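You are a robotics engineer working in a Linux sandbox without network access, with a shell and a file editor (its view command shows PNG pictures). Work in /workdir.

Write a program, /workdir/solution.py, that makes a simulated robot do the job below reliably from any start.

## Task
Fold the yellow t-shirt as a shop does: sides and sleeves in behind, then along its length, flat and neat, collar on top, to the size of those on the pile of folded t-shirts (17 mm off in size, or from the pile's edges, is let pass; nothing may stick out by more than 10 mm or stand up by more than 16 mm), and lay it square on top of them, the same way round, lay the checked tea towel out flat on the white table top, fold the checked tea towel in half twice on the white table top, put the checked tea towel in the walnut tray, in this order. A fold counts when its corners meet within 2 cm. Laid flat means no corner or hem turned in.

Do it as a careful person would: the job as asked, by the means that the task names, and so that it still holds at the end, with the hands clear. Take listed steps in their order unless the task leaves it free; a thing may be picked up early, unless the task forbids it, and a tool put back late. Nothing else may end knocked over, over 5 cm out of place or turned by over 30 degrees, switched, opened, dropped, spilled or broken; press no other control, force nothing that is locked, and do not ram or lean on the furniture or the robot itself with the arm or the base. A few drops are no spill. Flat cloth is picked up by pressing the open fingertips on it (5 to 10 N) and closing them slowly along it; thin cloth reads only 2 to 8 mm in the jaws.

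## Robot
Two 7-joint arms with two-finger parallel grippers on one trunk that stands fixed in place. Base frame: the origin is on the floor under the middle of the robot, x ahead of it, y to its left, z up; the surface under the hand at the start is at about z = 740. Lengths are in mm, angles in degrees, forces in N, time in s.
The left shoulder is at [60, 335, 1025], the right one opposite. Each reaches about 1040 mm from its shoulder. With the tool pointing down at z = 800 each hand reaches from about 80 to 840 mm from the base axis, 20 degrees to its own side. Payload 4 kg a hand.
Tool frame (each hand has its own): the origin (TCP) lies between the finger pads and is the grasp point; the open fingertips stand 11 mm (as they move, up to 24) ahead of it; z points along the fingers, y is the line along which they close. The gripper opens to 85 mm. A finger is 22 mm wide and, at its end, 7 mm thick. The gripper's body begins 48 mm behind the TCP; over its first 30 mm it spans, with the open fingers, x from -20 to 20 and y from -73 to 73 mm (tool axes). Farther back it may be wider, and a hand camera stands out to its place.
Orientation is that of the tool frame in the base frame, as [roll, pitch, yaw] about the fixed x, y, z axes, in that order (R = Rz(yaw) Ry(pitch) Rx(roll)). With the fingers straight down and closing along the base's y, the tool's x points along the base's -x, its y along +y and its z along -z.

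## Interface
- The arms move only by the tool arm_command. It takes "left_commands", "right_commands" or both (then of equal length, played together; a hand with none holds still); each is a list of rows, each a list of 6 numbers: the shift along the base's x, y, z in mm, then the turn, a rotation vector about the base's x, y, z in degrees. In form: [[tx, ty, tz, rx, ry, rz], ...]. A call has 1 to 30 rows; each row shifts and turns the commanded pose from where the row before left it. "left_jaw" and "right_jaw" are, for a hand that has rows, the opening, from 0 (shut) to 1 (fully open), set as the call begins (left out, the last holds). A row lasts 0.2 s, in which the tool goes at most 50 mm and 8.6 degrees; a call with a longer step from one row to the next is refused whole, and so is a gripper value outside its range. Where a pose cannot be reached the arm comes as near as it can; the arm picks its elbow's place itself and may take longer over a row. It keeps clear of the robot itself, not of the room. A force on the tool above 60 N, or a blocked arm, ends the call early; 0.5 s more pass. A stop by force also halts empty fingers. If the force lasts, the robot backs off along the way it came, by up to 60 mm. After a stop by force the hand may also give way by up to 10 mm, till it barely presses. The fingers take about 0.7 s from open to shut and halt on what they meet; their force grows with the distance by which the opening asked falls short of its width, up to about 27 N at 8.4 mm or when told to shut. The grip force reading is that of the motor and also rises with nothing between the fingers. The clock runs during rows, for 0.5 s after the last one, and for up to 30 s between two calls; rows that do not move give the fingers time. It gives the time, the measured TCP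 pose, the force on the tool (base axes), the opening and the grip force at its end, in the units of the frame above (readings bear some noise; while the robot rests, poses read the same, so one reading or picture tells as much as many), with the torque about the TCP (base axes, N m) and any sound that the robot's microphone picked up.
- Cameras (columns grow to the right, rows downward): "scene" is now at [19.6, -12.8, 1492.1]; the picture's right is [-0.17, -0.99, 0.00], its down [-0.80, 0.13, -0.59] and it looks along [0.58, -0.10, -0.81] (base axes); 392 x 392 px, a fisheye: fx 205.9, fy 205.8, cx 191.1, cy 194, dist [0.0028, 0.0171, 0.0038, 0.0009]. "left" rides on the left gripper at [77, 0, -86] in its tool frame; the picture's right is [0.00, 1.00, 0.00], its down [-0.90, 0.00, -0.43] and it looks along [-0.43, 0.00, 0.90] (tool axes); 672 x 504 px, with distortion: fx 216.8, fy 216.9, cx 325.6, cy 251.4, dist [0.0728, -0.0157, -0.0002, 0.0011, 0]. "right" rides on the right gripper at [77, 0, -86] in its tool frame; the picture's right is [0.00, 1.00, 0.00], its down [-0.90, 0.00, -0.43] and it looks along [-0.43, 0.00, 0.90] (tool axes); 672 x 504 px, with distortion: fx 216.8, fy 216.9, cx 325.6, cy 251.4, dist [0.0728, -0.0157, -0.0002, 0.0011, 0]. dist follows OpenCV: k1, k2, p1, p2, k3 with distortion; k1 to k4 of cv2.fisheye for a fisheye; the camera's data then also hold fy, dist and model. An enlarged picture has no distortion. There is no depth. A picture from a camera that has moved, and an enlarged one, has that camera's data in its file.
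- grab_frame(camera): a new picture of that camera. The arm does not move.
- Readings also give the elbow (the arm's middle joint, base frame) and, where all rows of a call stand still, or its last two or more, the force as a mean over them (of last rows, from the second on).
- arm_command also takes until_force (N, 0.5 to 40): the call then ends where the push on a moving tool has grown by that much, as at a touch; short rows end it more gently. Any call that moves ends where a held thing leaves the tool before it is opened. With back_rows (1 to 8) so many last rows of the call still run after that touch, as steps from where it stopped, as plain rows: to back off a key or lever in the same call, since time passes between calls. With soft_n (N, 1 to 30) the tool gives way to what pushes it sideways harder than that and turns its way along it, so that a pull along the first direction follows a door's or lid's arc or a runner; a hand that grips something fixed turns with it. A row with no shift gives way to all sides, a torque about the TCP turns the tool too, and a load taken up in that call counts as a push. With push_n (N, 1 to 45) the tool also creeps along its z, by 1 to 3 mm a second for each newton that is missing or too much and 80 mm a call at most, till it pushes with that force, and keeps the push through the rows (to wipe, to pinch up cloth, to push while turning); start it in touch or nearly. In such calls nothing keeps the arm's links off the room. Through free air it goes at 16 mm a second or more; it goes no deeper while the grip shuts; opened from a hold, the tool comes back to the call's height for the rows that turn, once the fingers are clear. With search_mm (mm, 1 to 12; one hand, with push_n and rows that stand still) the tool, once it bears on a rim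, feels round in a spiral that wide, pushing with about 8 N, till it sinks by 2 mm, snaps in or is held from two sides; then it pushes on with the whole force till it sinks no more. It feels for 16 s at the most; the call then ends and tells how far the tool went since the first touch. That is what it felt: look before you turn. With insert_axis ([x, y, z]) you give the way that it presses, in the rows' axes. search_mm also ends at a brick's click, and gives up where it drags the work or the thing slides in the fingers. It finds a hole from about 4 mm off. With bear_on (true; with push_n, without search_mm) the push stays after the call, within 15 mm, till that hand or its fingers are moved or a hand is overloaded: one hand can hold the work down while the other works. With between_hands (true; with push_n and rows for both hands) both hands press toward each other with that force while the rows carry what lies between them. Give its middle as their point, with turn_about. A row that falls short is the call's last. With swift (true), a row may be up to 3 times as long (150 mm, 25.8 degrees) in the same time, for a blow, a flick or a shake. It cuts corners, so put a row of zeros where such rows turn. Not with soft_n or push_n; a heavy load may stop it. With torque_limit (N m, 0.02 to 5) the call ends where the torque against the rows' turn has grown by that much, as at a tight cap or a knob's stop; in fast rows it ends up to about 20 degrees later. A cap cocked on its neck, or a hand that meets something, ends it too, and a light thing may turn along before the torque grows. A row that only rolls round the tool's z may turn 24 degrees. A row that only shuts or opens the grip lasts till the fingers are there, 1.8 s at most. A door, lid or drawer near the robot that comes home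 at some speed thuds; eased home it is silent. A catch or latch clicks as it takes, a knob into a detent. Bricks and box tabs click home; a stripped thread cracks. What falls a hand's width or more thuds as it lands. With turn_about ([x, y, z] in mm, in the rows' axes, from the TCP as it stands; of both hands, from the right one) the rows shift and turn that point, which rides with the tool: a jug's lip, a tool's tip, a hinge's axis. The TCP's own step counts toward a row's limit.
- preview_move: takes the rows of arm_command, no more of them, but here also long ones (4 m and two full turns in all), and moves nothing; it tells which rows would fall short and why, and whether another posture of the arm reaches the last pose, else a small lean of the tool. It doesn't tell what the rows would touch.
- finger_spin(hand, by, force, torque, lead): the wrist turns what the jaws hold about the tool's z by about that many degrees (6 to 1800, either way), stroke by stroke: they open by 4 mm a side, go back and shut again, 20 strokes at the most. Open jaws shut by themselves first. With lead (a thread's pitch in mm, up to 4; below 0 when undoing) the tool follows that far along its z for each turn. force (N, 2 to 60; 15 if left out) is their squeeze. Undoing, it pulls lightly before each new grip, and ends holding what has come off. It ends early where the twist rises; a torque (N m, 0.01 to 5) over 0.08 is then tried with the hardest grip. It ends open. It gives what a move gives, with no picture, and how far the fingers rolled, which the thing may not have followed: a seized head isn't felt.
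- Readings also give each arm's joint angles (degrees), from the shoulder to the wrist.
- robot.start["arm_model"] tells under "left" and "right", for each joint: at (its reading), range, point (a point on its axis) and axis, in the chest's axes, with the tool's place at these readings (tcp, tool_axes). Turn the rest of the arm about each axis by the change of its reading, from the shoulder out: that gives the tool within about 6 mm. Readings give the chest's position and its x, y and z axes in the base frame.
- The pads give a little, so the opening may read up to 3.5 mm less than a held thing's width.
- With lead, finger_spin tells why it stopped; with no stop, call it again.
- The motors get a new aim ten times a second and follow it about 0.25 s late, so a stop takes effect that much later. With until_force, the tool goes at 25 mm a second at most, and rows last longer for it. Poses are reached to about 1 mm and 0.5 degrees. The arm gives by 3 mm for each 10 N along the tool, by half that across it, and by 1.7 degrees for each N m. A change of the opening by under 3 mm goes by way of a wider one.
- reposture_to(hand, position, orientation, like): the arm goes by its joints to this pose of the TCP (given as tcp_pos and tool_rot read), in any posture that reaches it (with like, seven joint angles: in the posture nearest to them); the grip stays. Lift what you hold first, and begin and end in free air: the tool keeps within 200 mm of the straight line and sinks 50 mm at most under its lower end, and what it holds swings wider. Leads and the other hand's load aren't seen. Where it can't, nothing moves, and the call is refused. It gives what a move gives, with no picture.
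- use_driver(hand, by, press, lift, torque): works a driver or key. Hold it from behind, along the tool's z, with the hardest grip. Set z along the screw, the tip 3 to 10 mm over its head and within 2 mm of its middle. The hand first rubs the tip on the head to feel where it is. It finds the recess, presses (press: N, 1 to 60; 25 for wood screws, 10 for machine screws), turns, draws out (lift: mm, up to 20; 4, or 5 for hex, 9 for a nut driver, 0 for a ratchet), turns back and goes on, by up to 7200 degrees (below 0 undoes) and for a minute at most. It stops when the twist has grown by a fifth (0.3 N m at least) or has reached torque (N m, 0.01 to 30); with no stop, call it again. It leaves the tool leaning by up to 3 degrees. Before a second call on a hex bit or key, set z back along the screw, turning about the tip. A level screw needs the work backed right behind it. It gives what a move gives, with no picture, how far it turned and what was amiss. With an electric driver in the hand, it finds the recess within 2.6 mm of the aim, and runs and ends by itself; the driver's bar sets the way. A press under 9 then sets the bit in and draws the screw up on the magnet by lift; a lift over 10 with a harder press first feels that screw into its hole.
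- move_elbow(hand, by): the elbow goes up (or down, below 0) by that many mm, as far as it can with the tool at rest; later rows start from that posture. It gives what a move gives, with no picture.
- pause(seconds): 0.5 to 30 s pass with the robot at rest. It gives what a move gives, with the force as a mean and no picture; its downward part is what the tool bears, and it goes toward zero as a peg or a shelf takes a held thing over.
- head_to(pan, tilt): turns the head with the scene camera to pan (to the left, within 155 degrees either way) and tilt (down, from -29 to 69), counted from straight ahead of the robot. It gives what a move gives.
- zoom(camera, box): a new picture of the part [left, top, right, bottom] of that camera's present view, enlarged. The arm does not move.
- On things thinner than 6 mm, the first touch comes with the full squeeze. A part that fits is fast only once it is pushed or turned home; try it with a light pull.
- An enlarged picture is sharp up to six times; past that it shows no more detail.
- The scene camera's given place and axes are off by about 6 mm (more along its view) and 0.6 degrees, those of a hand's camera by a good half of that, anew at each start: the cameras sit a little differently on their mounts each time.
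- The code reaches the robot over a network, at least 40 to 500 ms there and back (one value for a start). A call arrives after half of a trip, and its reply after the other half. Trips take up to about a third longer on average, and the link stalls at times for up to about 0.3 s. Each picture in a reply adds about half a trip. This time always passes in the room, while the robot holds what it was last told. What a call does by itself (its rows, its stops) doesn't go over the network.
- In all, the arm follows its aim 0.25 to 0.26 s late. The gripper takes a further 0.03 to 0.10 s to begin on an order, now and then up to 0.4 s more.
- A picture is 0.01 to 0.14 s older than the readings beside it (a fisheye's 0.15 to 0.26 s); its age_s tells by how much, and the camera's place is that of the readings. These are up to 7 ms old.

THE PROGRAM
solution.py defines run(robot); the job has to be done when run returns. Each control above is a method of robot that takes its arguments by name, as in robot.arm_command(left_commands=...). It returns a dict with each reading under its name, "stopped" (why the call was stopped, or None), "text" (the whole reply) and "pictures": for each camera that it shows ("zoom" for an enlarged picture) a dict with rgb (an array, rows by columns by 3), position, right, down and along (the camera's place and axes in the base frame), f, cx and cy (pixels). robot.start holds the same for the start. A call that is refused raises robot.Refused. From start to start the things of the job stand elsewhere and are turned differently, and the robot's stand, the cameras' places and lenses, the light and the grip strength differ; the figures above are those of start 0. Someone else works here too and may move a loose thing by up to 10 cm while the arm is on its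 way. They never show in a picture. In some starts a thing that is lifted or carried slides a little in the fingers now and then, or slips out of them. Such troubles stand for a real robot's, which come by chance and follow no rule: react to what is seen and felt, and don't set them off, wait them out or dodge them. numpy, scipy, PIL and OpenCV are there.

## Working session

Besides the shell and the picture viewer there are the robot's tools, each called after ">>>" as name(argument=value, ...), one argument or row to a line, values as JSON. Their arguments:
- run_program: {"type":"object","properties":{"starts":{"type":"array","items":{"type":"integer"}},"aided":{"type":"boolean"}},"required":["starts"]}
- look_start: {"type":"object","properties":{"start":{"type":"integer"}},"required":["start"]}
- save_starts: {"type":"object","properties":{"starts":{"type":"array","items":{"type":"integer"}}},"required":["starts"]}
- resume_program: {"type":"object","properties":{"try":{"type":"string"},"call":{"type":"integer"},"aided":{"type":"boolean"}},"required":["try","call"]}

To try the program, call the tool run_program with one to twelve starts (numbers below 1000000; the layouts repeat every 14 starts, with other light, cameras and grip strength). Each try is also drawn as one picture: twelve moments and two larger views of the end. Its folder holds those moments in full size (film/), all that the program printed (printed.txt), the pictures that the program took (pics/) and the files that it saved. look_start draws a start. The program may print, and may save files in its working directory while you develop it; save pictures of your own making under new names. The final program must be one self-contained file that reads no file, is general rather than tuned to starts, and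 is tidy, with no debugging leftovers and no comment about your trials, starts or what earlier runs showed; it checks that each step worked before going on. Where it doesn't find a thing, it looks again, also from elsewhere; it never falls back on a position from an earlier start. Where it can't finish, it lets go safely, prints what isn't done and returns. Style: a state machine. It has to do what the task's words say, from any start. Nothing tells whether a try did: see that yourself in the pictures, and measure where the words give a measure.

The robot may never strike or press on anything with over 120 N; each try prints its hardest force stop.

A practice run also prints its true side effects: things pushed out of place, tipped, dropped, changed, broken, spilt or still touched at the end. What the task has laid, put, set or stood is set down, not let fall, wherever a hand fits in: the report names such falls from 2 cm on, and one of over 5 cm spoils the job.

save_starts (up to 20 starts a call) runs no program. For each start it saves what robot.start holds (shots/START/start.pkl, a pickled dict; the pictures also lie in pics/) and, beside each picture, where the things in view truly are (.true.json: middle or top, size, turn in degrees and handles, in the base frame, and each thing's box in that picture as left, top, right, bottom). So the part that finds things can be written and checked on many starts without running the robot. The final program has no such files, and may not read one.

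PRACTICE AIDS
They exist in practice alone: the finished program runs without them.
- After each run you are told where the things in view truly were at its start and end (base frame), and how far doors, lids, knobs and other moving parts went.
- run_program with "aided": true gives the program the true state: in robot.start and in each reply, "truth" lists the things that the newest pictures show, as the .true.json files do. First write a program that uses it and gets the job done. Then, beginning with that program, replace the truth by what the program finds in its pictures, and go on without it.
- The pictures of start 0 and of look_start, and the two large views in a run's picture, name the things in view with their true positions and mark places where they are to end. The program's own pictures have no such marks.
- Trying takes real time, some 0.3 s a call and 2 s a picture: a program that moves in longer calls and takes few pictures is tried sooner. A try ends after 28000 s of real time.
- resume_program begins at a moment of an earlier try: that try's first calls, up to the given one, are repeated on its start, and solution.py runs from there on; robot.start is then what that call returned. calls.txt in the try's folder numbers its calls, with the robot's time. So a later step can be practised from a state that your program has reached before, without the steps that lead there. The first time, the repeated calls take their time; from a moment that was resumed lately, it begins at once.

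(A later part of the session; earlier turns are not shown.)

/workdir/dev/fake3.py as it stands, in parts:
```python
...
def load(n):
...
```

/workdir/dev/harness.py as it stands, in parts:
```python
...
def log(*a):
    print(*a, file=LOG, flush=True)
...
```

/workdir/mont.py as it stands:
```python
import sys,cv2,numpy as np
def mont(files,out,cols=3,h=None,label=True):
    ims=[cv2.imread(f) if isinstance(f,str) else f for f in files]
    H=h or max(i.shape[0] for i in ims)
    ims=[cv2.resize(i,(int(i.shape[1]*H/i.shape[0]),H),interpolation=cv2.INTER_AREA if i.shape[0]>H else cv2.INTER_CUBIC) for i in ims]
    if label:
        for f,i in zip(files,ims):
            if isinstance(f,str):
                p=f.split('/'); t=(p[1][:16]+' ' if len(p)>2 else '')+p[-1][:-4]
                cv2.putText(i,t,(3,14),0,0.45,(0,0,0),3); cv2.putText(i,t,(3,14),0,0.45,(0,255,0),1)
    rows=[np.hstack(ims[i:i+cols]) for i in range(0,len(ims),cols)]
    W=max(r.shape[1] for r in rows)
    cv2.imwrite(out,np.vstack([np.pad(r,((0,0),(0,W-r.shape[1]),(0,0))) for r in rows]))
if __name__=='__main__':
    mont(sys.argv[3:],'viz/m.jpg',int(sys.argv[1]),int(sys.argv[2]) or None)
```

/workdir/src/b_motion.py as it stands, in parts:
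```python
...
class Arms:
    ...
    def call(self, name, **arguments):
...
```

View /workdir/viz/m1.jpg

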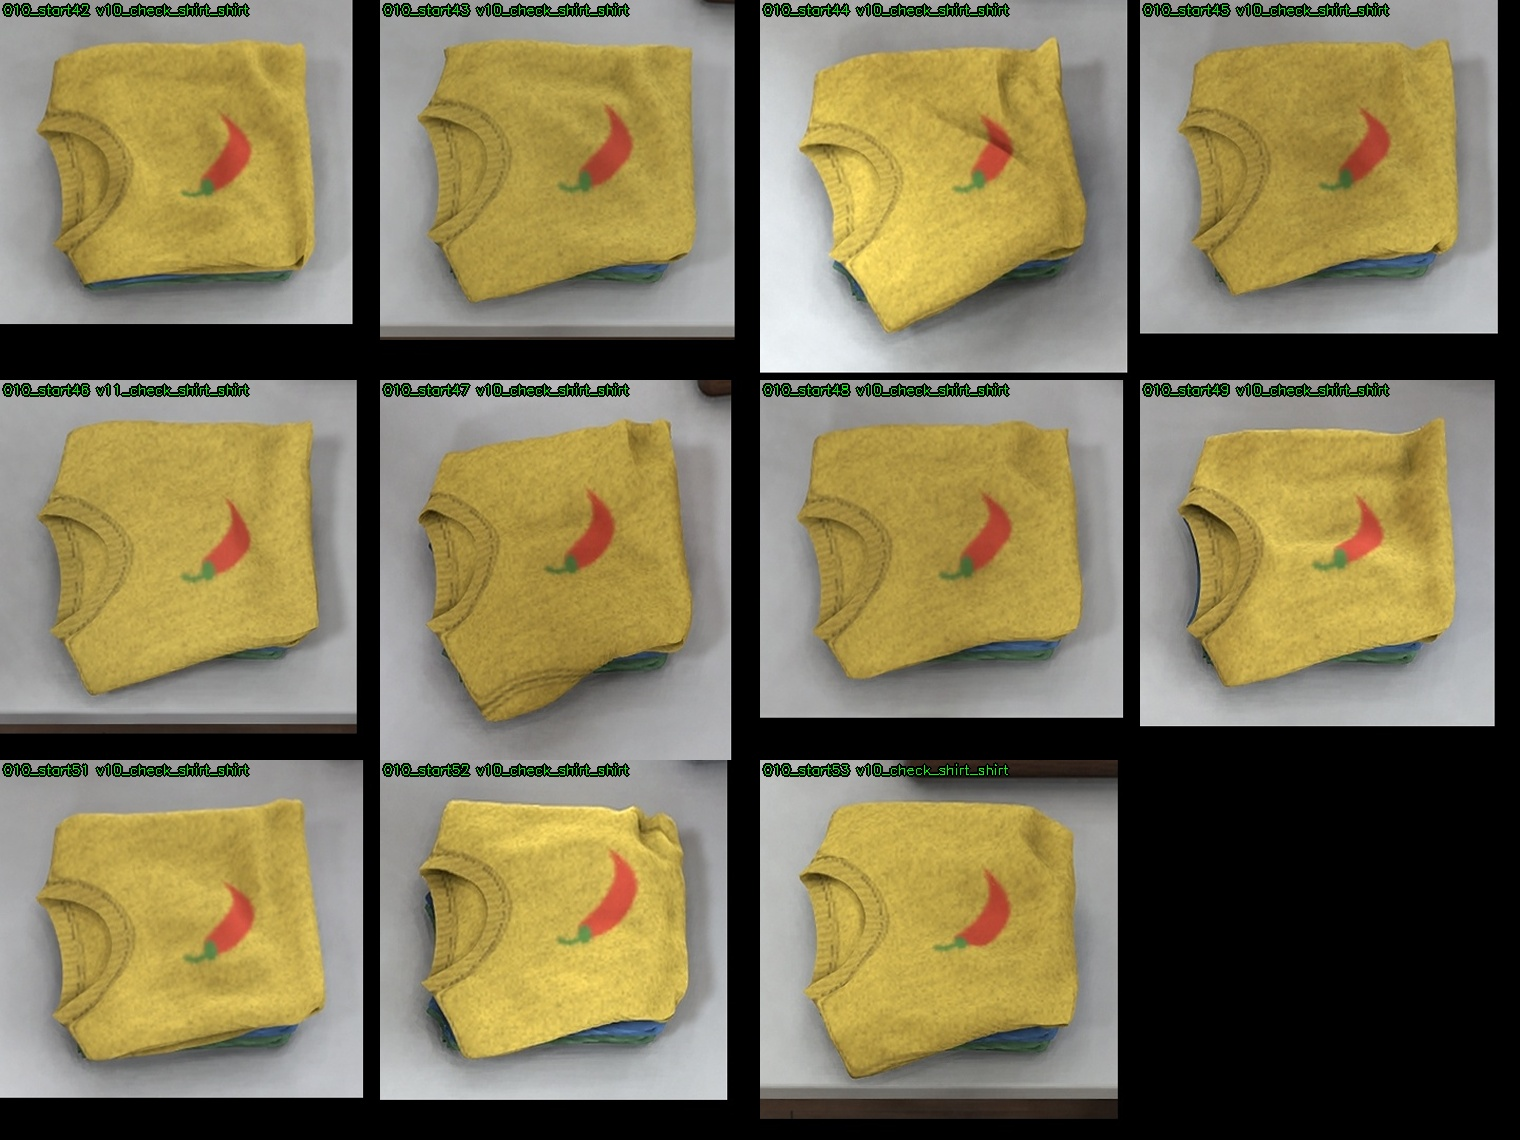

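View /workdir/viz/m.jpg

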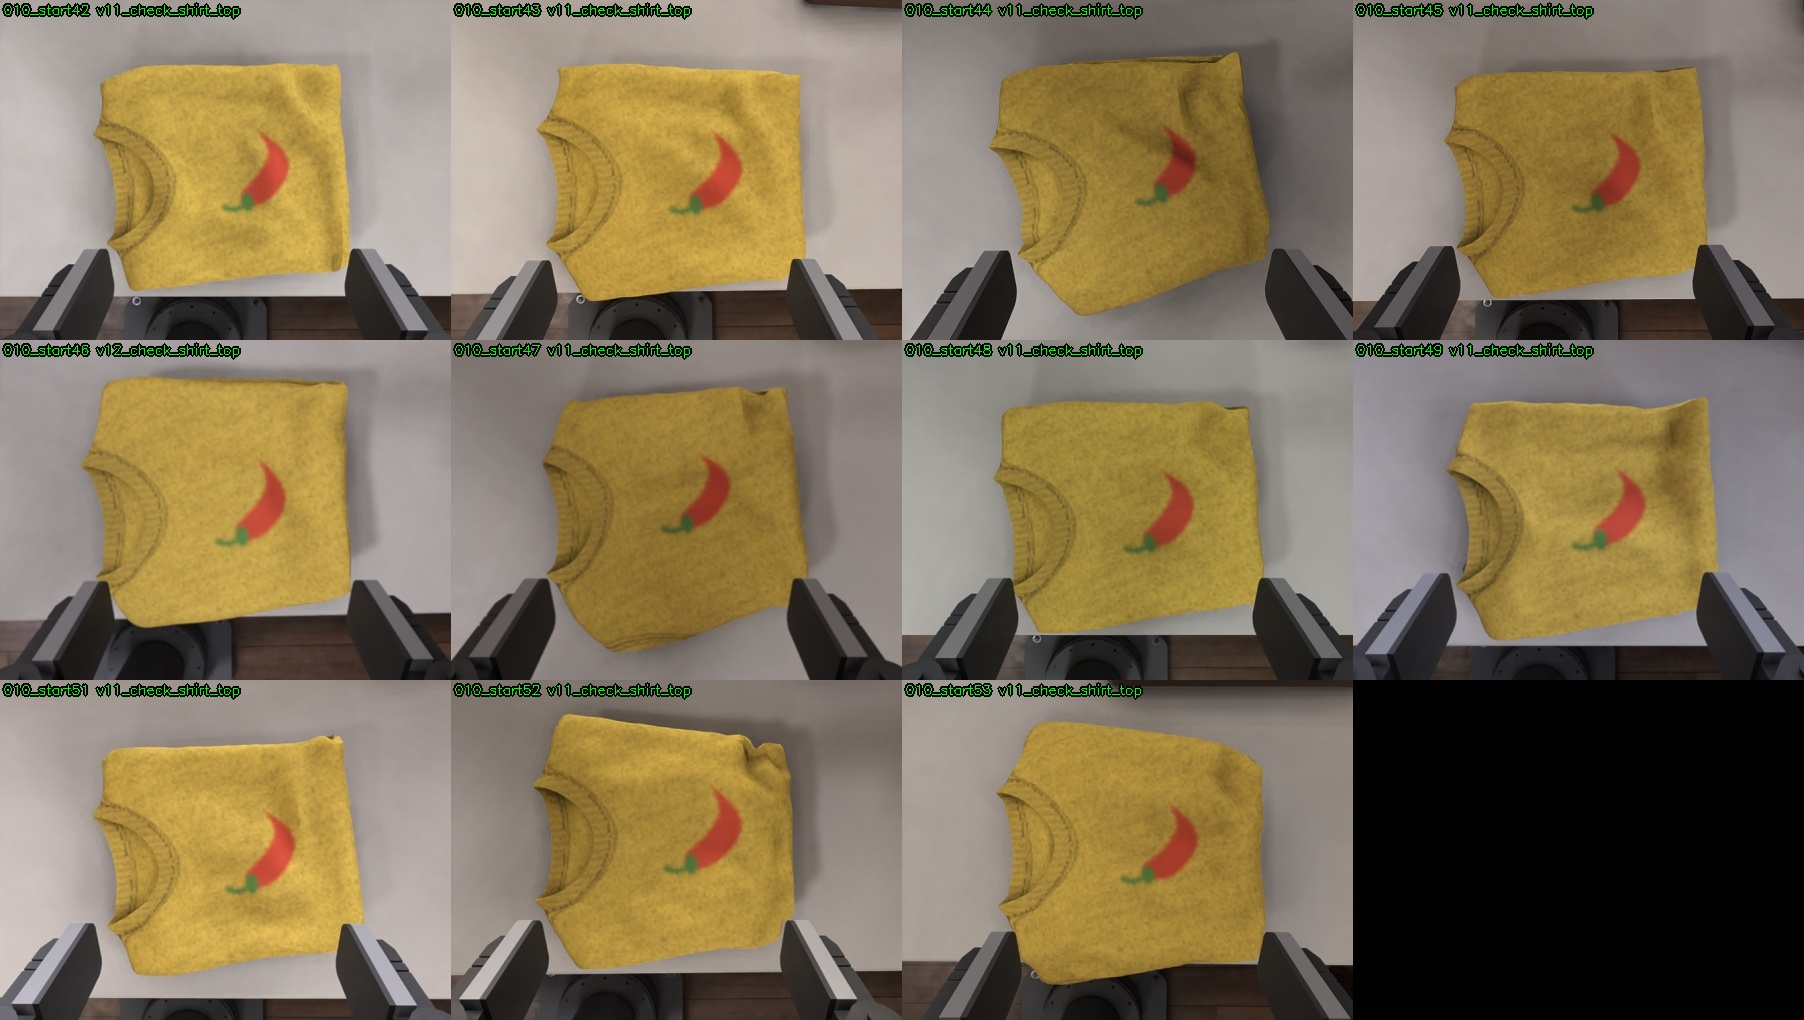

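```bash
cd /workdir; python3 mont.py 4 340 runs/010_start{42,45,44,47}/v*fetch_pile_shirt.jpg runs/010_start{42,45,44,47}/v*fold_onto_pile_held.jpg; ls runs/010_start42/v*.jpg | xargs -n1 basename | tr '\n' ' '; cat runs/010_start42/*.true.json 2>/dev/null | head -5; python3 - <<'E'
import pickle
d=pickle.load(open('runs/010_start42/v10_check_shirt_shirt.pkl','rb'))
for k,v in d['all'].items(): print(k,{a:b for a,b in v.items() if a not in('box',)})
E
```

```text
v01_spread_shirt_shirt.jpg v02_spread_shirt_shirt.jpg v03_spread_shirt_shirt.jpg v04_spread_shirt_shirt.jpg v05_fold_first_side_held.jpg v06_fold_second_side_shirt.jpg v07_fold_second_side_held.jpg v08_fetch_pile_shirt.jpg v09_fold_onto_pile_held.jpg v10_check_shirt_shirt.jpg v11_check_shirt_top.jpg v12_return_pile_shirt.jpg v13_return_pile_shirt.jpg v14_spread_towel_towel.jpg v15_spread_towel_towel.jpg v16_spread_towel_towel.jpg v17_spread_towel_towel.jpg v18_spread_towel_towel.jpg v19_spread_towel_towel.jpg v20_spread_towel_towel.jpg v21_spread_towel_towel.jpg v22_spread_towel_towel.jpg v23_spread_towel_towel.jpg v24_spread_towel_towel.jpg v25_spread_towel_towel.jpg v26_spread_towel_towel.jpg v27_spread_towel_towel.jpg v28_spread_towel_towel.jpg v29_spread_towel_towel.jpg v30_spread_towel_towel.jpg yellow t-shirt {'name': 'yellow t-shirt', 'centre': [486.0, -109.0, 792.0], 'corners': [[375.0, -15.0, 796.0], [391.0, -208.0, 791.0], [582.0, -203.0, 802.0], [569.0, 7.0, 798.0]], 'top_z': 811.0, 'own_corners': [[436.0, -19.0, 791.0], [510.0, -30.0, 790.0], [456.0, -61.0, 797.0], [515.0, -74.0, 790.0]], 'lies_open': 0.31, 'neck': [472.0, 6.0, 783.0]}
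checked tea towel {'name': 'checked tea towel', 'centre': [845.0, 364.0, 751.0], 'corners': [[656.0, 412.0, 755.0], [636.0, 286.0, 742.0], [977.0, 314.0, 748.0], [995.0, 466.0, 741.0]], 'top_z': 794.0, 'own_corners': [[717.0, 402.0, 741.0], [636.0, 286.0, 742.0], [957.0, 326.0, 741.0], [995.0, 466.0, 741.0]], 'lies_open': 0.43}
white table top {'name': 'white table top', 'top': [699.0, -40.0, 740.0], 'size': [1190.0, 690.0], 'yaw': 90.0}
linen tray {'name': 'linen tray', 'top': [863.0, -386.0, 746.0], 'size': [263.0, 188.0], 'yaw': 111.0}
long brass spacer {'name': 'long brass spacer', 'centre': [569.0, 708.0, 773.0], 'size': [15.0, 14.0, 42.0], 'yaw': -90.0, 'tilt': 0, 'foot_top_z': [752.0, 794.0]}
nylon collar {'name': 'nylon collar', 'centre': [424.0, 635.0, 745.0], 'size': [26.0, 25.0, 10.0], 'yaw': -90.0, 'tilt': 0, 'foot_top_z': [740.0, 750.0]}
domed nut {'name': 'domed nut', 'centre': [359.0, 645.0, 751.0], 'size': [25.0, 24.0, 23.0], 'yaw': -90.0, 'tilt': 0, 'foot_top_z': [740.0, 763.0]}
iron bridge {'name': 'iron bridge', 'centre': [489.0, 710.0, 748.0], 'size': [132.0, 24.0, 16.0], 'yaw': -90.0, 'tilt': 0, 'foot_top_z': [740.0, 756.0]}
grind wheel {'name': 'grind wheel', 'centre': [424.0, 710.0, 746.0], 'size': [42.0, 40.0, 12.0], 'yaw': -90.0, 'tilt': 0, 'foot_top_z': [740.0, 752.0]}
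thumb nut {'name': 'thumb nut', 'centre': [359.0, 770.0, 746.0], 'size': [25.0, 24.0, 12.0], 'yaw': -90.0, 'tilt': 0, 'foot_top_z': [740.0, 752.0]}
burr spindle {'name': 'burr spindle', 'centre': [569.0, 760.0, 820.0], 'size': [29.0, 28.0, 145.0], 'yaw': -90.0, 'tilt': 0, 'foot_top_z': [747.0, 892.0]}
coil spring {'name': 'coil spring', 'centre': [424.0, 780.0, 748.0], 'size': [18.0, 18.0, 16.0], 'yaw': -90.0, 'tilt': 0, 'foot_top_z': [740.0, 756.0]}
pin block {'name': 'pin block', 'centre': [569.0, 710.0, 752.0], 'size': [150.0, 52.0, 24.0], 'yaw': -90.0, 'tilt': 0, 'foot_top_z': [740.0, 764.0]}
folded blue t-shirt {'name': 'folded blue t-shirt', 'centre': [479.0, -103.0, 771.0], 'size': [189.0, 229.0, 21.0], 'yaw': 2.0, 'tilt': 0, 'foot_top_z': [761.0, 782.0]}
folded green t-shirt {'name': 'folded green t-shirt', 'centre': [484.0, -98.0, 750.0], 'size': [189.0, 229.0, 21.0], 'yaw': 1.0, 'tilt': 0, 'foot_top_z': [738.0, 762.0]}
walnut tray {'name': 'walnut tray', 'centre': [863.0, -386.0, 755.0], 'size': [275.0, 200.0, 30.0], 'yaw': 111.0, 'tilt': 0, 'foot_top_z': [740.0, 770.0]}
```

View /workdir/viz/m.jpg

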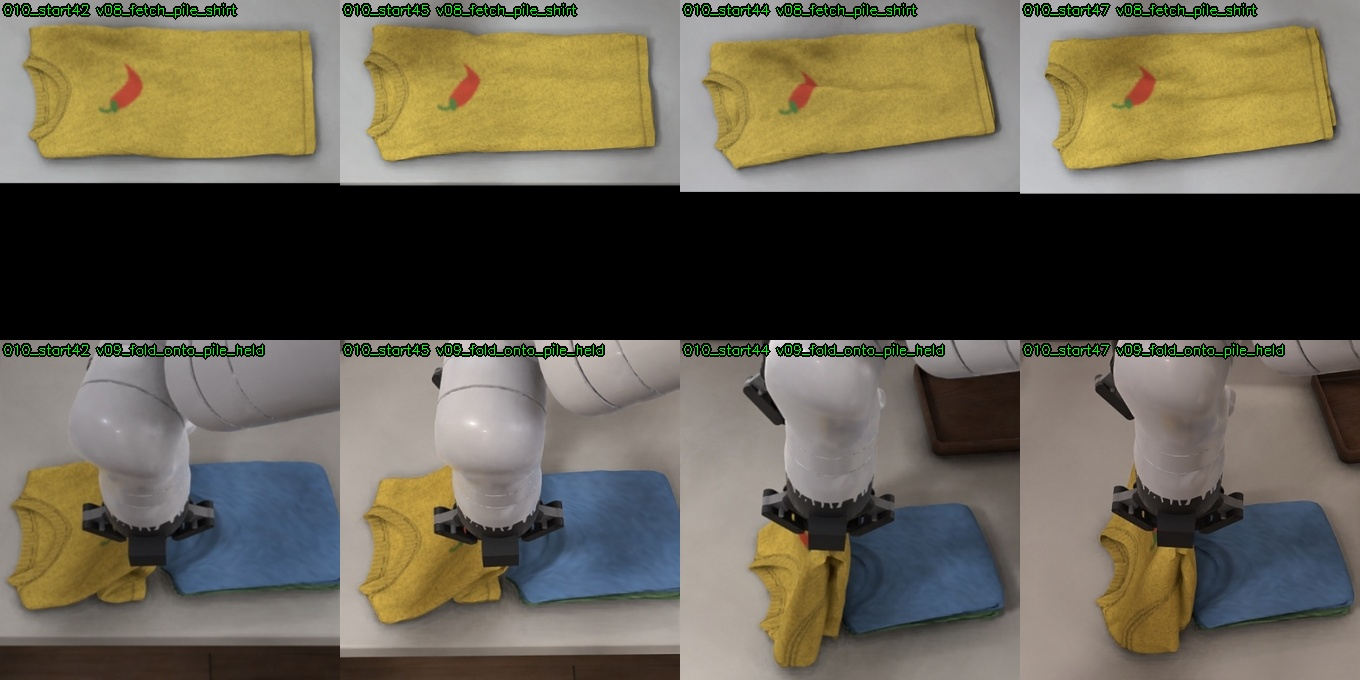

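```bash
cd /workdir; python3 mont.py 6 300 runs/010_start42/v*towel*.jpg; cp viz/m.jpg viz/m1.jpg; python3 mont.py 6 300 runs/010_start44/v*towel*.jpg; for s in 42 44; do echo == $s; awk '/STATE spread_towel/{p=1} p' runs/010_start$s/log.txt | grep -E "^(NOTE|SETBACK|SPAN|PIC)|   T " | sed "s/'corners'.*//; s/'own_corners': //; s/call.*//" | tr '\n' ' ' | sed 's/PIC/\nPIC/g; s/  */ /g; s/T checke//g' | cut -c1-260; done
```

```text
== 42

PIC 14  {[[717, 402, 741], [636, 286, 742], [957, 326, 741], [995, 466, 741]], 'lies_open': 0.43, 'top_z': 794, NOTE lift False [[1000, 459], [638, 288]] SPAN 469 
PIC 15  {[[647, -62, 741], [433, -203, 759], [565, 178, 741], [427, 293, 741]], 'lies_open': 0.57, 'top_z': 768, NOTE lift True [[434, -204], [643, -60]] SPAN 193 
PIC 16  {[[900, 149, 741], [898, -71, 758], [475, 7, 743], [468, 161, 741]], 'lies_open': 0.79, 'top_z': 758, NOTE lift True [[904, 142], [470, 159]] NOTE lift True [[470, 159], [468, -58]] SPAN 163 
PIC 17  {[[836, 157, 741], [837, -56, 743], [423, -16, 743], [413, 134, 741]], 'lies_open': 0.77, 'top_z': 764, NOTE lift True [[837, 149], [416, 130]] SPAN 381 
PIC 18  {[[414, 237, 741], [706, 245, 741], [692, -191, 744], [437, -176, 741]], 'lies_open': 0.96, 'top_z': 755, NOTE lift True [[690, -189], [698, 241]] SPAN 376 
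PIC 19  {[[479, 243, 741], [773, 239, 741], [773, -186, 741], [507, -184, 741]], 'lies_open': 0.97, 'top_z': 759, NOTE lift True [[504, -186], [768, -183]] SPAN 241 SETBACK spread_towel the left hand is empty 
PIC 20  {[[625, -124, 741], [406, -64, 741], [745, -149, 747], [858, -89, 741]], 'lies_open': 0.49, 'top_z': 781, NOTE lift False [[902, -91], [408, -66]] SPAN 510 
PIC 21  {[[518, 123, 741], [746, 229, 744], [551, -105, 746], [700, -204, 743]], 'lies_open': 0.54, 'top_z': 772, NOTE lift True [[729, 221], [520, 123]] SPAN 175 
PIC 22  {[[423, -73, 741], [419, 150, 741], [770, 149, 741], [824, -39, 741]], 'lies_open': 0.82, 'top_z': 771, NOTE trail [420, 147] 
PIC 23  {[[567, 94, 744], [600, 295, 741], [574, -87, 751], [638, -33, 743]], 'lies_open': 0.34, 'top_z': 788, NOTE lift False [[608, 320], [579, -81]] SPAN 372 
PIC 24  {[[585, 72, 754], [464, 224, 759], [427, -180, 744], [611, -155, 742]], 'lies_open': 0.41, 'top_z': 774, NOTE lift False [[436, 226], [648, -165]] SPAN 448 
PIC 25  {[[524, 188, 741], [760, 266, 741], [564, -78, 743], [709, -162, 741]], 'lies_open': 0.55, 'top_z': 768, NOTE lift True [[730, 293], [526, 186]] SPAN 176 
PIC 26  {[[421, -76, 741], [455, 148, 744], [804, 192, 741], [803, -55, 745]], 'lies_open': 0.89, 'top_z': 772, NOTE lift True [[852, -33], [827, 200]] SPAN 194 
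PIC 27  {[[463, -109, 741], [490, 161, 749], [906, 150, 746], [830, -72, 743]], 'lies_open': 0.92, 'top_z': 764, NOTE lift True [[495, 161], [464, -108]] SPAN 222 
PIC 28  {[[423, -99, 741], [418, 166, 741], [825, 201, 748], [819, -51, 749]], 'lies_open': 0.93, 'top_z': 762, NOTE lift True [[823, 203], [421, 165]] SPAN 355 
PIC 29  {[[695, -209, 741], [439, -170, 741], [434, 226, 743], [695, 186, 744]], 'lies_open': 0.95, 'top_z': 766, NOTE lift True [[437, -167], [690, -206]] SPAN 189 
PIC 30  {[[428, -68, 741], [448, 149, 741], [819, 204, 742], [818, -47, 748]], 'lies_open': 0.86, 'top_z': 777, NOTE lift True [[857, -30], [822, 206]] SPAN 180 
== 44

PIC 14  {[[846, 562, 741], [760, 546, 751], [1007, 456, 746], [1021, 533, 741]], 'lies_open': 0.27, 'top_z': 805, NOTE trail [772, 553] 
PIC 15  {[[515, 283, 741], [582, 433, 760], [549, 48, 741], [619, 76, 742]], 'lies_open': 0.34, 'top_z': 792, NOTE lift False [[608, 423], [648, 29]] SPAN 365 
PIC 16  {[[624, 332, 742], [778, 328, 750], [674, -67, 745], [689, -23, 742]], 'lies_open': 0.47, 'top_z': 776, NOTE lift True [[624, 327], [655, -50]] SPAN 515 
PIC 17  {[[413, 394, 741], [629, 199, 744], [445, -135, 760], [623, 50, 767]], 'lies_open': 0.59, 'top_z': 767, NOTE lift True [[623, 201], [419, 378]] SPAN 225 
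PIC 18  {[[907, 267, 742], [905, -6, 743], [486, -11, 741], [554, 232, 741]], 'lies_open': 0.82, 'top_z': 763, NOTE lift True [[488, -9], [903, 0]] SPAN 393 
PIC 19  {[[495, 356, 749], [757, 336, 741], [765, -89, 748], [511, -44, 741]], 'lies_open': 0.91, 'top_z': 766, NOTE lift True [[512, -74], [764, -86]] SPAN 213 
PIC 20  {[[488, -14, 750], [551, 244, 741], [896, 263, 751], [883, 12, 742]], 'lies_open': 0.87, 'top_z': 769, NOTE lift True [[494, -12], [913, 11]] SPAN 383 
PIC 21  {[[771, -88, 751], [498, -55, 741], [516, 363, 743], [742, 305, 749]], 'lies_open': 0.88, 'top_z': 776, NOTE lift True [[517, 360], [483, -51]] SPAN 377 
PIC 22  {[[678, -109, 741], [440, -65, 741], [420, 331, 746], [678, 295, 743]], 'lies_open': 0.87, 'top_z': 765, NOTE lift True [[673, 323], [424, 323]] SPAN 213 
PIC 23  {[[814, 269, 741], [806, -23, 749], [411, -8, 744], [446, 232, 758]], 'lies_open': 0.87, 'top_z': 767, NOTE lift True [[817, -26], [831, 266]] NOTE lift True [[831, 266], [429, 245]] SPAN 374 SETBACK spread_towel the right hand is empty 
PIC 24  {[[453, 195, 755], [505, 399, 756], [527, 347, 760], [755, 308, 759]], 'lies_open': 0.35, 'top_z': 780, NOTE trail [491, 409] 
PIC 25  {[[533, 225, 741], [596, 406, 757], [512, 148, 741], [505, 11, 745]], 'lies_open': 0.32, 'top_z': 790, NOTE lift False [[596, 423], [480, -2]] SPAN 462 
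PIC 26  {[[640, 225, 749], [407, 328, 756], [607, 5, 742], [445, -109, 759]], 'lies_open': 0.52, 'top_z': 771, NOTE lift True [[640, 222], [412, 330]] SPAN 230 
PIC 27  {[[907, -2, 741], [905, 245, 753], [539, 319, 748], [507, 63, 753]], 'lies_open': 0.82, 'top_z': 770, NOTE lift True [[544, 319], [482, 65]] SPAN 233 
PIC 28  {[[832, -32, 744], [820, 257, 755], [414, 257, 741], [433, 14, 762]], 'lies_open': 0.91, 'top_z': 762, NOTE lift True [[845, 248], [419, 256]] SPAN 406 
PIC 29  {[[477, -86, 743], [748, -74, 746], [764, 344, 741], [511, 323, 763]], 'lies_open': 0.93, 'top_z': 769, NOTE lift True [[479, -84], [753, -71]] SPAN 238 
```

View /workdir/viz/m1.jpg

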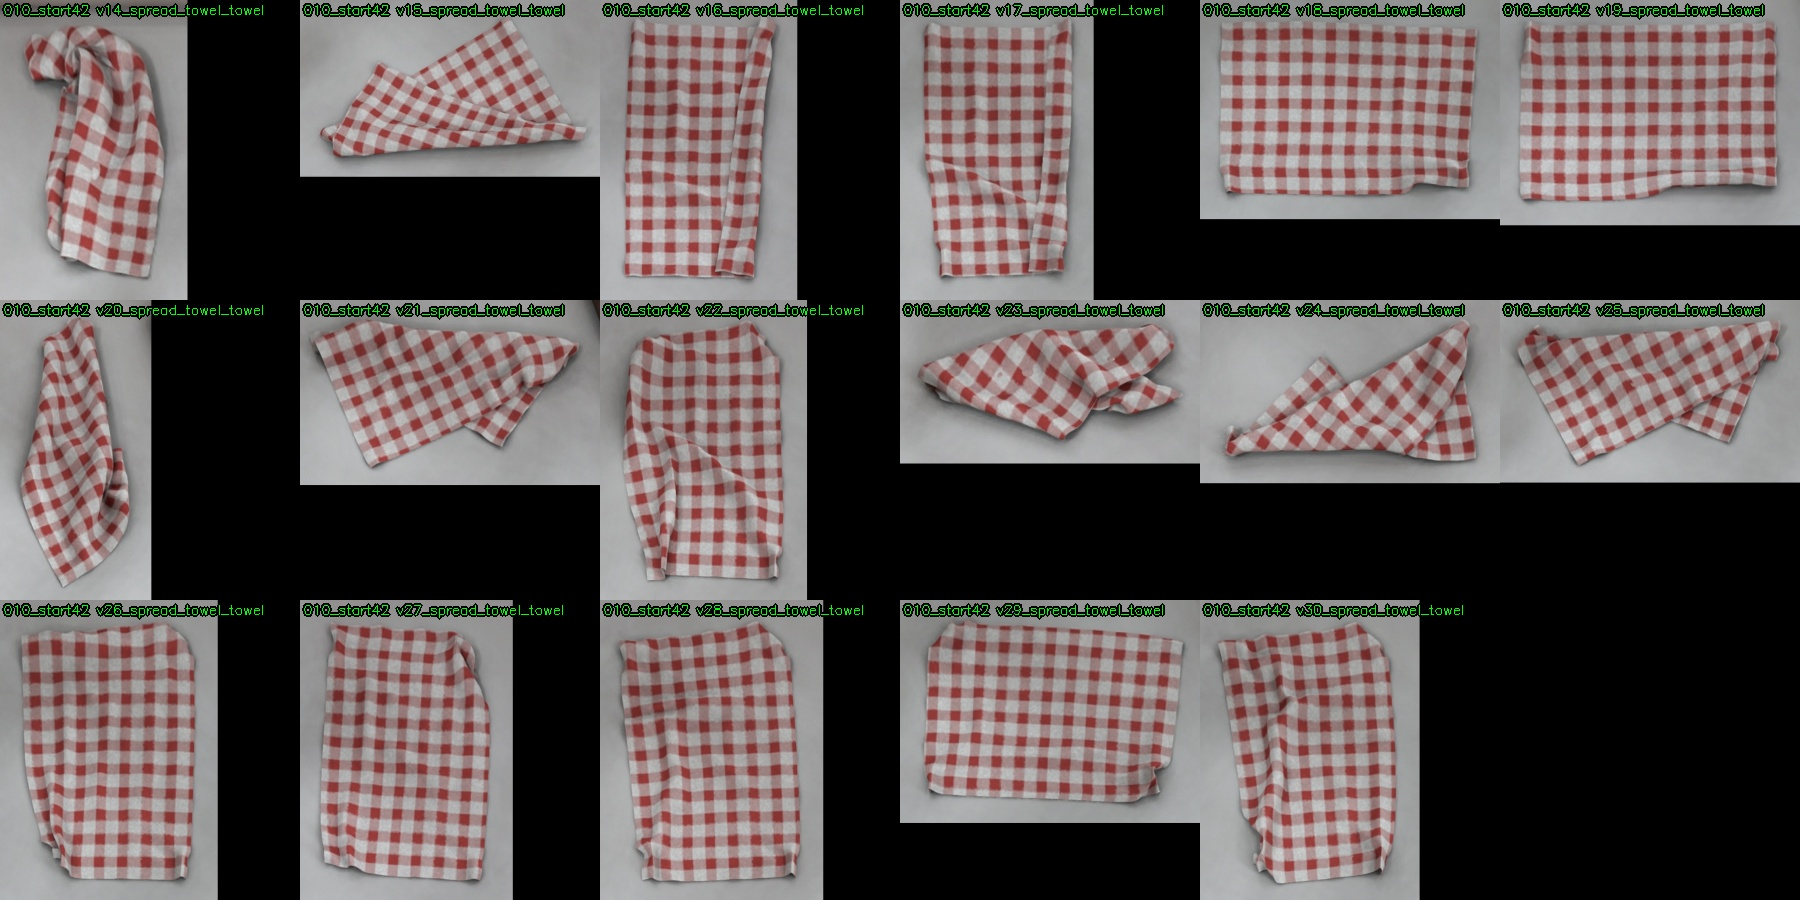

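View /workdir/viz/m.jpg

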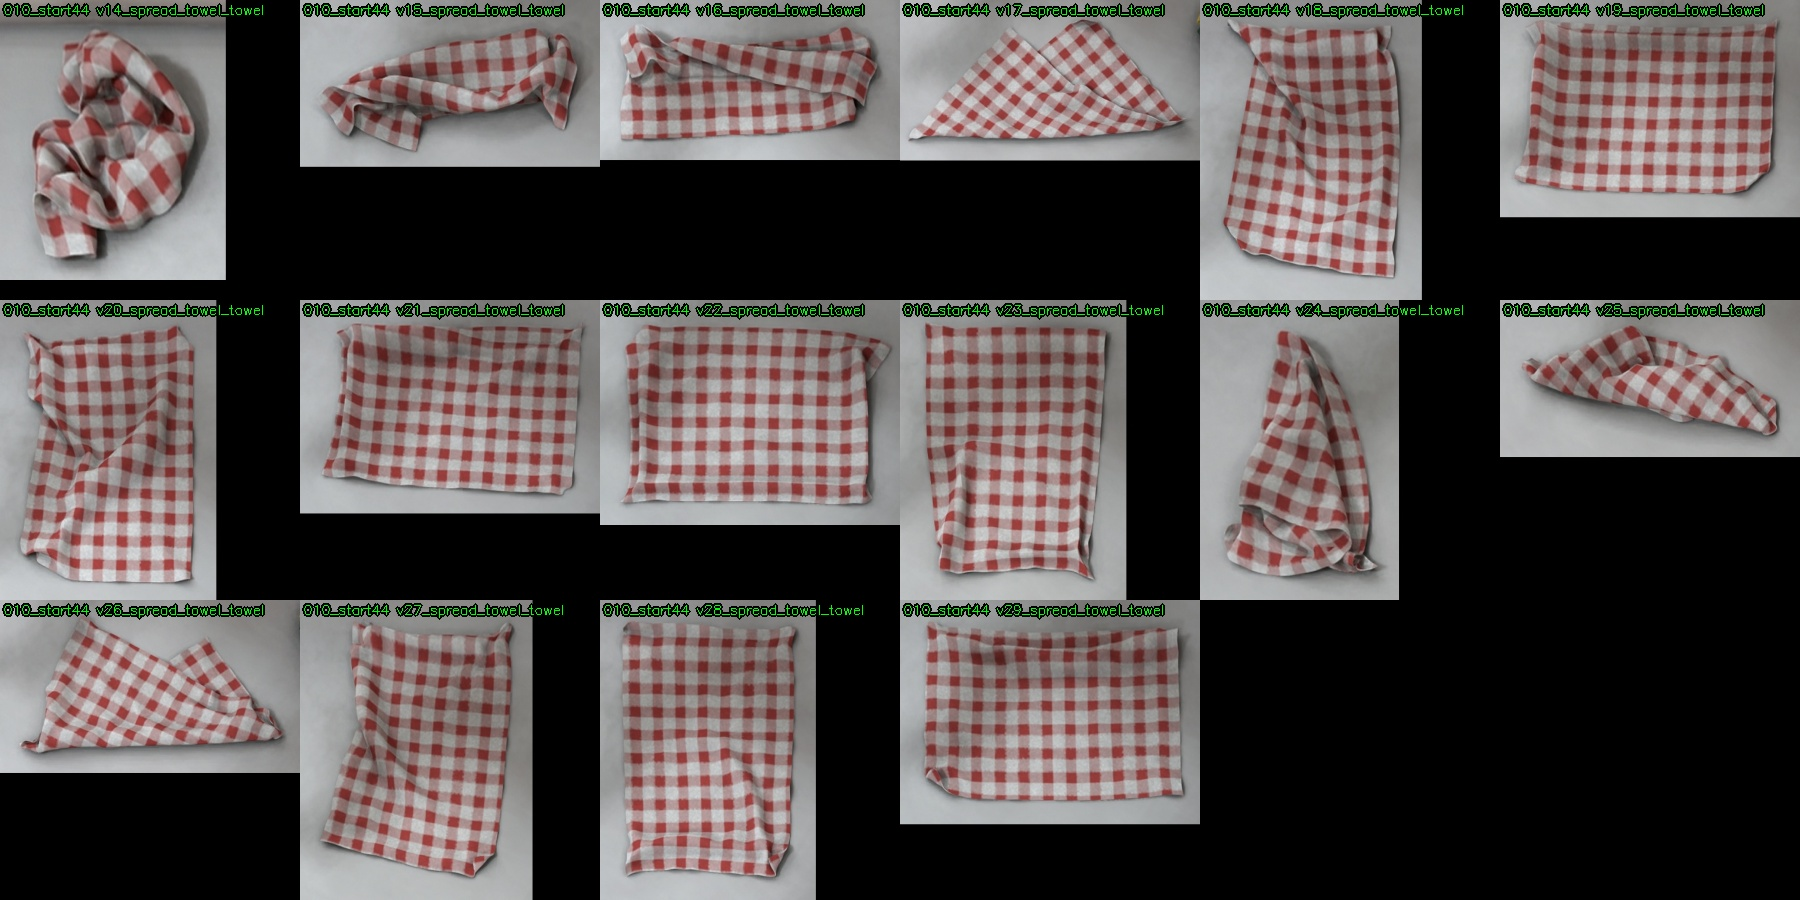

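```bash
cd /workdir; cat > dev/tl.sh <<'E'
for d in "$@"; do echo == $d; awk '/STATE spread_towel/{p=1} p' runs/$d/log.txt | grep -E "^(NOTE|SETBACK|SPAN|PIC|FAULT)|   T " | sed "s/'corners'.*//; s/'own_corners': //; s/call.*//; s/'lies_open'://; s/'top_z'://; s/, /,/g" | tr '\n' ' ' | sed 's/PIC/\nP/g; s/  */ /g; s/T checke//g; s/NOTE//g' | cut -c1-${W:-260}; done
E
python3 mont.py 7 270 runs/010_start45/v*{towel,tray}*.jpg; cp viz/m.jpg viz/m1.jpg; python3 mont.py 7 270 $(ls runs/010_start{48,51}/v*.jpg | grep -E "towel|tray"); python3 mont.py 7 270 $(ls runs/010_start{45,43}/v*.jpg | grep -E "towel|tray"); cp viz/m.jpg viz/m1.jpg;  python3 mont.py 7 270 $(ls runs/010_start{48,51}/v*.jpg | grep -E "towel|tray"); bash dev/tl.sh 010_start{45,48,51}
```

```text
== 010_start45

P 14  {[[774,371,741],[685,294,741],[1031,355,744],[922,470,741]], 0.34, 802,  lift False [[685,295],[1053,370]]  lift False [[949,482],[685,295]] SPAN 470 
P 15  {[[637,-70,741],[458,-223,750],[610,133,741],[403,221,751]], 0.52, 774,  lift True [[600,131],[403,245]] SPAN 164 
P 16  {[[588,162,742],[491,-73,741],[920,-35,741],[888,125,766]], 0.71, 778,  lift True [[492,-71],[917,-61]]  lift True [[549,168],[492,-71]] SPAN 200 
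P 17  {[[397,175,741],[419,-87,741],[809,-50,741],[746,191,765]], 0.76, 778,  lift True [[422,-86],[801,-46]] SPAN 332 
P 18  {[[540,-173,741],[832,-170,741],[823,239,741],[577,216,773]], 0.88, 773,  lift True [[541,-170],[827,-168]] SPAN 239 
P 19  {[[401,168,743],[423,-110,741],[849,-88,742],[810,191,769]], 0.96, 769,  lift True [[422,-106],[844,-86]] SPAN 364 
P 20  {[[498,-197,741],[790,-187,741],[781,237,741],[505,213,770]], 0.96, 770,  lift True [[500,-195],[783,-185]] SPAN 233 
P 21  {[[921,-97,741],[905,163,741],[482,173,741],[512,-108,769]], 0.93, 769,  lift True [[484,171],[503,-95]] SPAN 213 
P 22  {[[841,-108,741],[797,157,741],[400,159,741],[429,-101,741]], 0.95, 755,  lift True [[806,181],[403,156]] SPAN 354 
P 23  {[[710,243,741],[429,234,741],[403,-174,741],[686,-174,741]], 0.96, 757,  lift True [[689,-168],[707,238]] SPAN 369 
P 24  {[[783,224,741],[489,229,743],[507,-196,741],[764,-145,741]], 0.91, 770,  lift True [[788,212],[493,228]] SPAN 251 
P 25  {[[912,-110,744],[881,164,741],[481,172,741],[515,-110,741]], 0.89, 770,  lift True [[482,169],[515,-110]] SPAN 223 
P 26  {[[842,-132,741],[810,128,741],[414,163,741],[415,-107,745]], 0.97, 757, 
P 27  {[[741,139,838],[473,164,781],[405,185,798],[678,165,776]], 0.11, 1002, SETBACK quarter_towel a hand fell short of its path 
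P 28  {[[746,87,741],[478,118,741],[396,104,750],[671,137,755]], 0.52, 767,  folded? [32,-7] [47,1] [[47,-36],[3,-62]] [26,17,9,17] FAULT towel fold 
P 29  {[[408,68,741],[368,138,847],[338,135,779],[380,138,783]], 0.11, 923, 
P 30  {[[449,71,741],[471,135,742],[397,130,752],[420,113,741]], 0.25, 772,  folded? [-12,1] [3,5] [[-32,-15],[-18,-3]] [1,6,16,11] FAULT towel fold 
P 31  {[[538,52,741],[543,112,804],[482,104,746],[503,88,741]], 0.18, 855,  in tray? 1 [30,28] FAULT towel in the tray 
P 32  {[[592,63,777],[678,119,752],[592,111,769],[591,109,747]], 0.26, 788, 
P 33  {[[592,63,777],[678,119,752],[592,111,769],[591,109,747]], 0.26, 788,  tray from home [-84,485] 88  tray from home [5,-5] 0 
== 010_start48

P 14  {[[737,351,741],[686,237,741],[940,342,741],[948,492,741]], 0.39, 795,  lift False [[684,238],[1020,397]] SPAN 367 
P 15  {[[504,-111,758],[784,-179,741],[686,233,741],[620,194,741]], 0.7, 781,  lift True [[501,-98],[776,-178]] SETBACK spread_towel stopped in row 3 (right hand): the held thing left the tool; the commanded pose is now the measured one 
P 16  {[[526,-131,759],[723,-185,741],[689,230,741],[615,192,741]], 0.64, 777,  lift False [[729,233],[538,-131]] SPAN 426 
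P 17  {[[512,-202,749],[605,-118,741],[474,288,741],[577,215,744]], 0.54, 764,  lift True [[592,-119],[577,212]] SPAN 461 
P 18  {[[517,-61,742],[758,-213,741],[642,176,744],[735,275,741]], 0.53, 769,  trail [518,-60] 
P 19  {[[557,-215,755],[574,-83,750],[659,168,741],[685,170,741]], 0.32, 794,  lift False [[681,166],[567,-220]] SPAN 372 
P 20  {[[420,-170,746],[695,-162,741],[655,271,744],[471,232,751]], 0.83, 768,  lift True [[692,-156],[649,266]] SPAN 363 
P 21  {[[493,-195,743],[786,-183,741],[786,231,741],[494,239,741]], 0.97, 754,  flat? 96 [[429,285],[402,296]] [2,4,6,1]  lift True [[495,236],[495,-194]] SPAN 376 
P 22  {[[422,-182,744],[714,-186,741],[715,251,741],[423,241,741]], 0.97, 753,  flat? 96 [[417,284],[430,281]] [5,0,5,5] 
P 23  {[[423,194,779],[705,200,785],[720,210,788],[433,193,780]], 0.09, 1001, 
P 24  {[[416,130,749],[713,131,742],[718,135,743],[423,135,746]], 0.51, 756,  folded? [-1,-3] [5,0] [[-8,-7],[-11,-14]] [8,11,-1,6] 
P 25  {[[409,64,741],[447,40,743],[393,126,765],[370,112,766]], 0.13, 923, 
P 26  {[[407,69,741],[469,47,741],[456,130,761],[429,114,741]], 0.27, 772,  folded? [7,12] [19,21] [[-31,1],[-7,-12]] [18,24,5,5] FAULT towel fold 
P 27  {[[440,36,757],[545,41,741],[566,138,744],[547,100,744]], 0.24, 849, SETBACK check_towel the tray is not in view SETBACK check_towel the tray is not in view SETBACK check_towel the tray is not in view SETBACK check_towel the tray is not in view SETBACK c
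== 010_start51

P 14  {[[780,498,741],[699,402,765],[990,354,741],[957,466,743]], 0.32, 793,  lift False [[991,461],[711,384]]  lift False [[991,461],[781,308]]  trail [711,384] 
P 15  {[[474,179,741],[553,356,765],[509,20,741],[607,-73,741]], 0.42, 783,  lift False [[570,366],[506,5]] SPAN 358 
P 16  {[[628,265,741],[397,256,743],[406,-136,744],[690,-154,751]], 0.9, 760,  lift True [[656,269],[399,255]] SPAN 204 
P 17  {[[413,154,741],[397,-57,748],[802,-76,741],[797,204,751]], 0.86, 769,  lift True [[400,-56],[816,-77]] SPAN 362 
P 18  {[[694,267,741],[402,255,742],[410,-151,741],[701,-158,750]], 0.98, 755,  flat? 97 [[408,282],[421,282]] [6,14,5,9]  lift True [[704,-159],[687,263]] SETBACK spread_towel stopped in row 4 (left hand): the held thing left the tool; the commanded pose is n
P 19  {[[723,225,742],[430,217,742],[580,-91,741],[640,118,744]], 0.59, 774,  lift True [[719,220],[435,215]] SPAN 230 
P 20  {[[410,184,741],[429,-84,741],[809,-98,741],[800,185,741]], 0.93, 764,  lift True [[818,196],[414,186]] SETBACK spread_towel stopped in row 15 (right hand): the held thing left the tool; the commanded pose is now the measured one 
P 21  {[[676,152,741],[742,61,741],[712,130,766],[524,131,749]], 0.29, 783,  lift False [[510,108],[821,141]] SPAN 408 
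P 22  {[[510,93,763],[684,285,751],[735,62,743],[790,-167,764]], 0.55, 773,  lift True [[691,284],[513,105]] SPAN 206 
P 23  {[[417,-89,752],[415,182,742],[846,166,746],[804,-114,760]], 0.93, 760,  lift True [[819,-117],[847,163]] SPAN 222 
P 24  {[[468,-93,753],[466,191,741],[898,190,747],[891,-83,745]], 0.97, 758,  flat? 96 [[420,269],[428,281]] [10,13,-6,9]  lift True [[474,185],[471,-94]] SPAN 224 
P 25  {[[398,-80,746],[412,196,748],[840,193,748],[824,-88,745]], 0.98, 757,  flat? 97 [[421,277],[426,274]] [5,15,-4,14] 
P 26  {[[411,230,795],[691,198,778],[710,188,788],[428,199,792]], 0.09, 1002, 
P 27  {[[422,157,743],[708,145,750],[726,118,744],[447,144,741]], 0.49, 765,  folded? [-1,-9] [12,-1] [[-4,-8],[-9,-13]] [6,-9,14,2] 
P 28  {[[342,164,777],[382,162,806],[370,137,773],[354,140,787]], 0.1, 926, 
P 29  {[[413,166,747],[445,164,741],[435,133,741],[416,128,741]], 0.28, 769,  folded? [4,17] [9,21] [[-5,-9],[4,-10]] [5,15,17,1] FAULT towel fold SETBACK load_tray stopped in row 4 (left hand): the held thing left the tool; the commanded pose is now the measu
P 30  {[[429,64,748],[462,104,741],[473,60,741],[460,44,742]], 0.22, 815,  folded? [-3,11] [9,56] [[-45,12],[-50,7]] [5,26,21,25] FAULT towel fold SETBACK load_tray stopped in row 1 (left hand): the force on the tool passed its limit at 60 N (the readings are 
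P 31  {[[514,76,748],[552,110,741],[559,67,741],[545,53,741]], 0.23, 796,  folded? [-3,12] [5,21] [[-49,-1],[-33,4]] [2,20,29,12] FAULT towel fold 
P 32  {[[640,128,741],[687,129,741],[654,95,741],[641,88,749]], 0.2, 846, SETBACK check_towel the tray is not in view SETBACK check_towel the tray is not in view SETBACK check_towel the tray is not in view SETBACK check_towel the tray is not in view SETBACK ch
```

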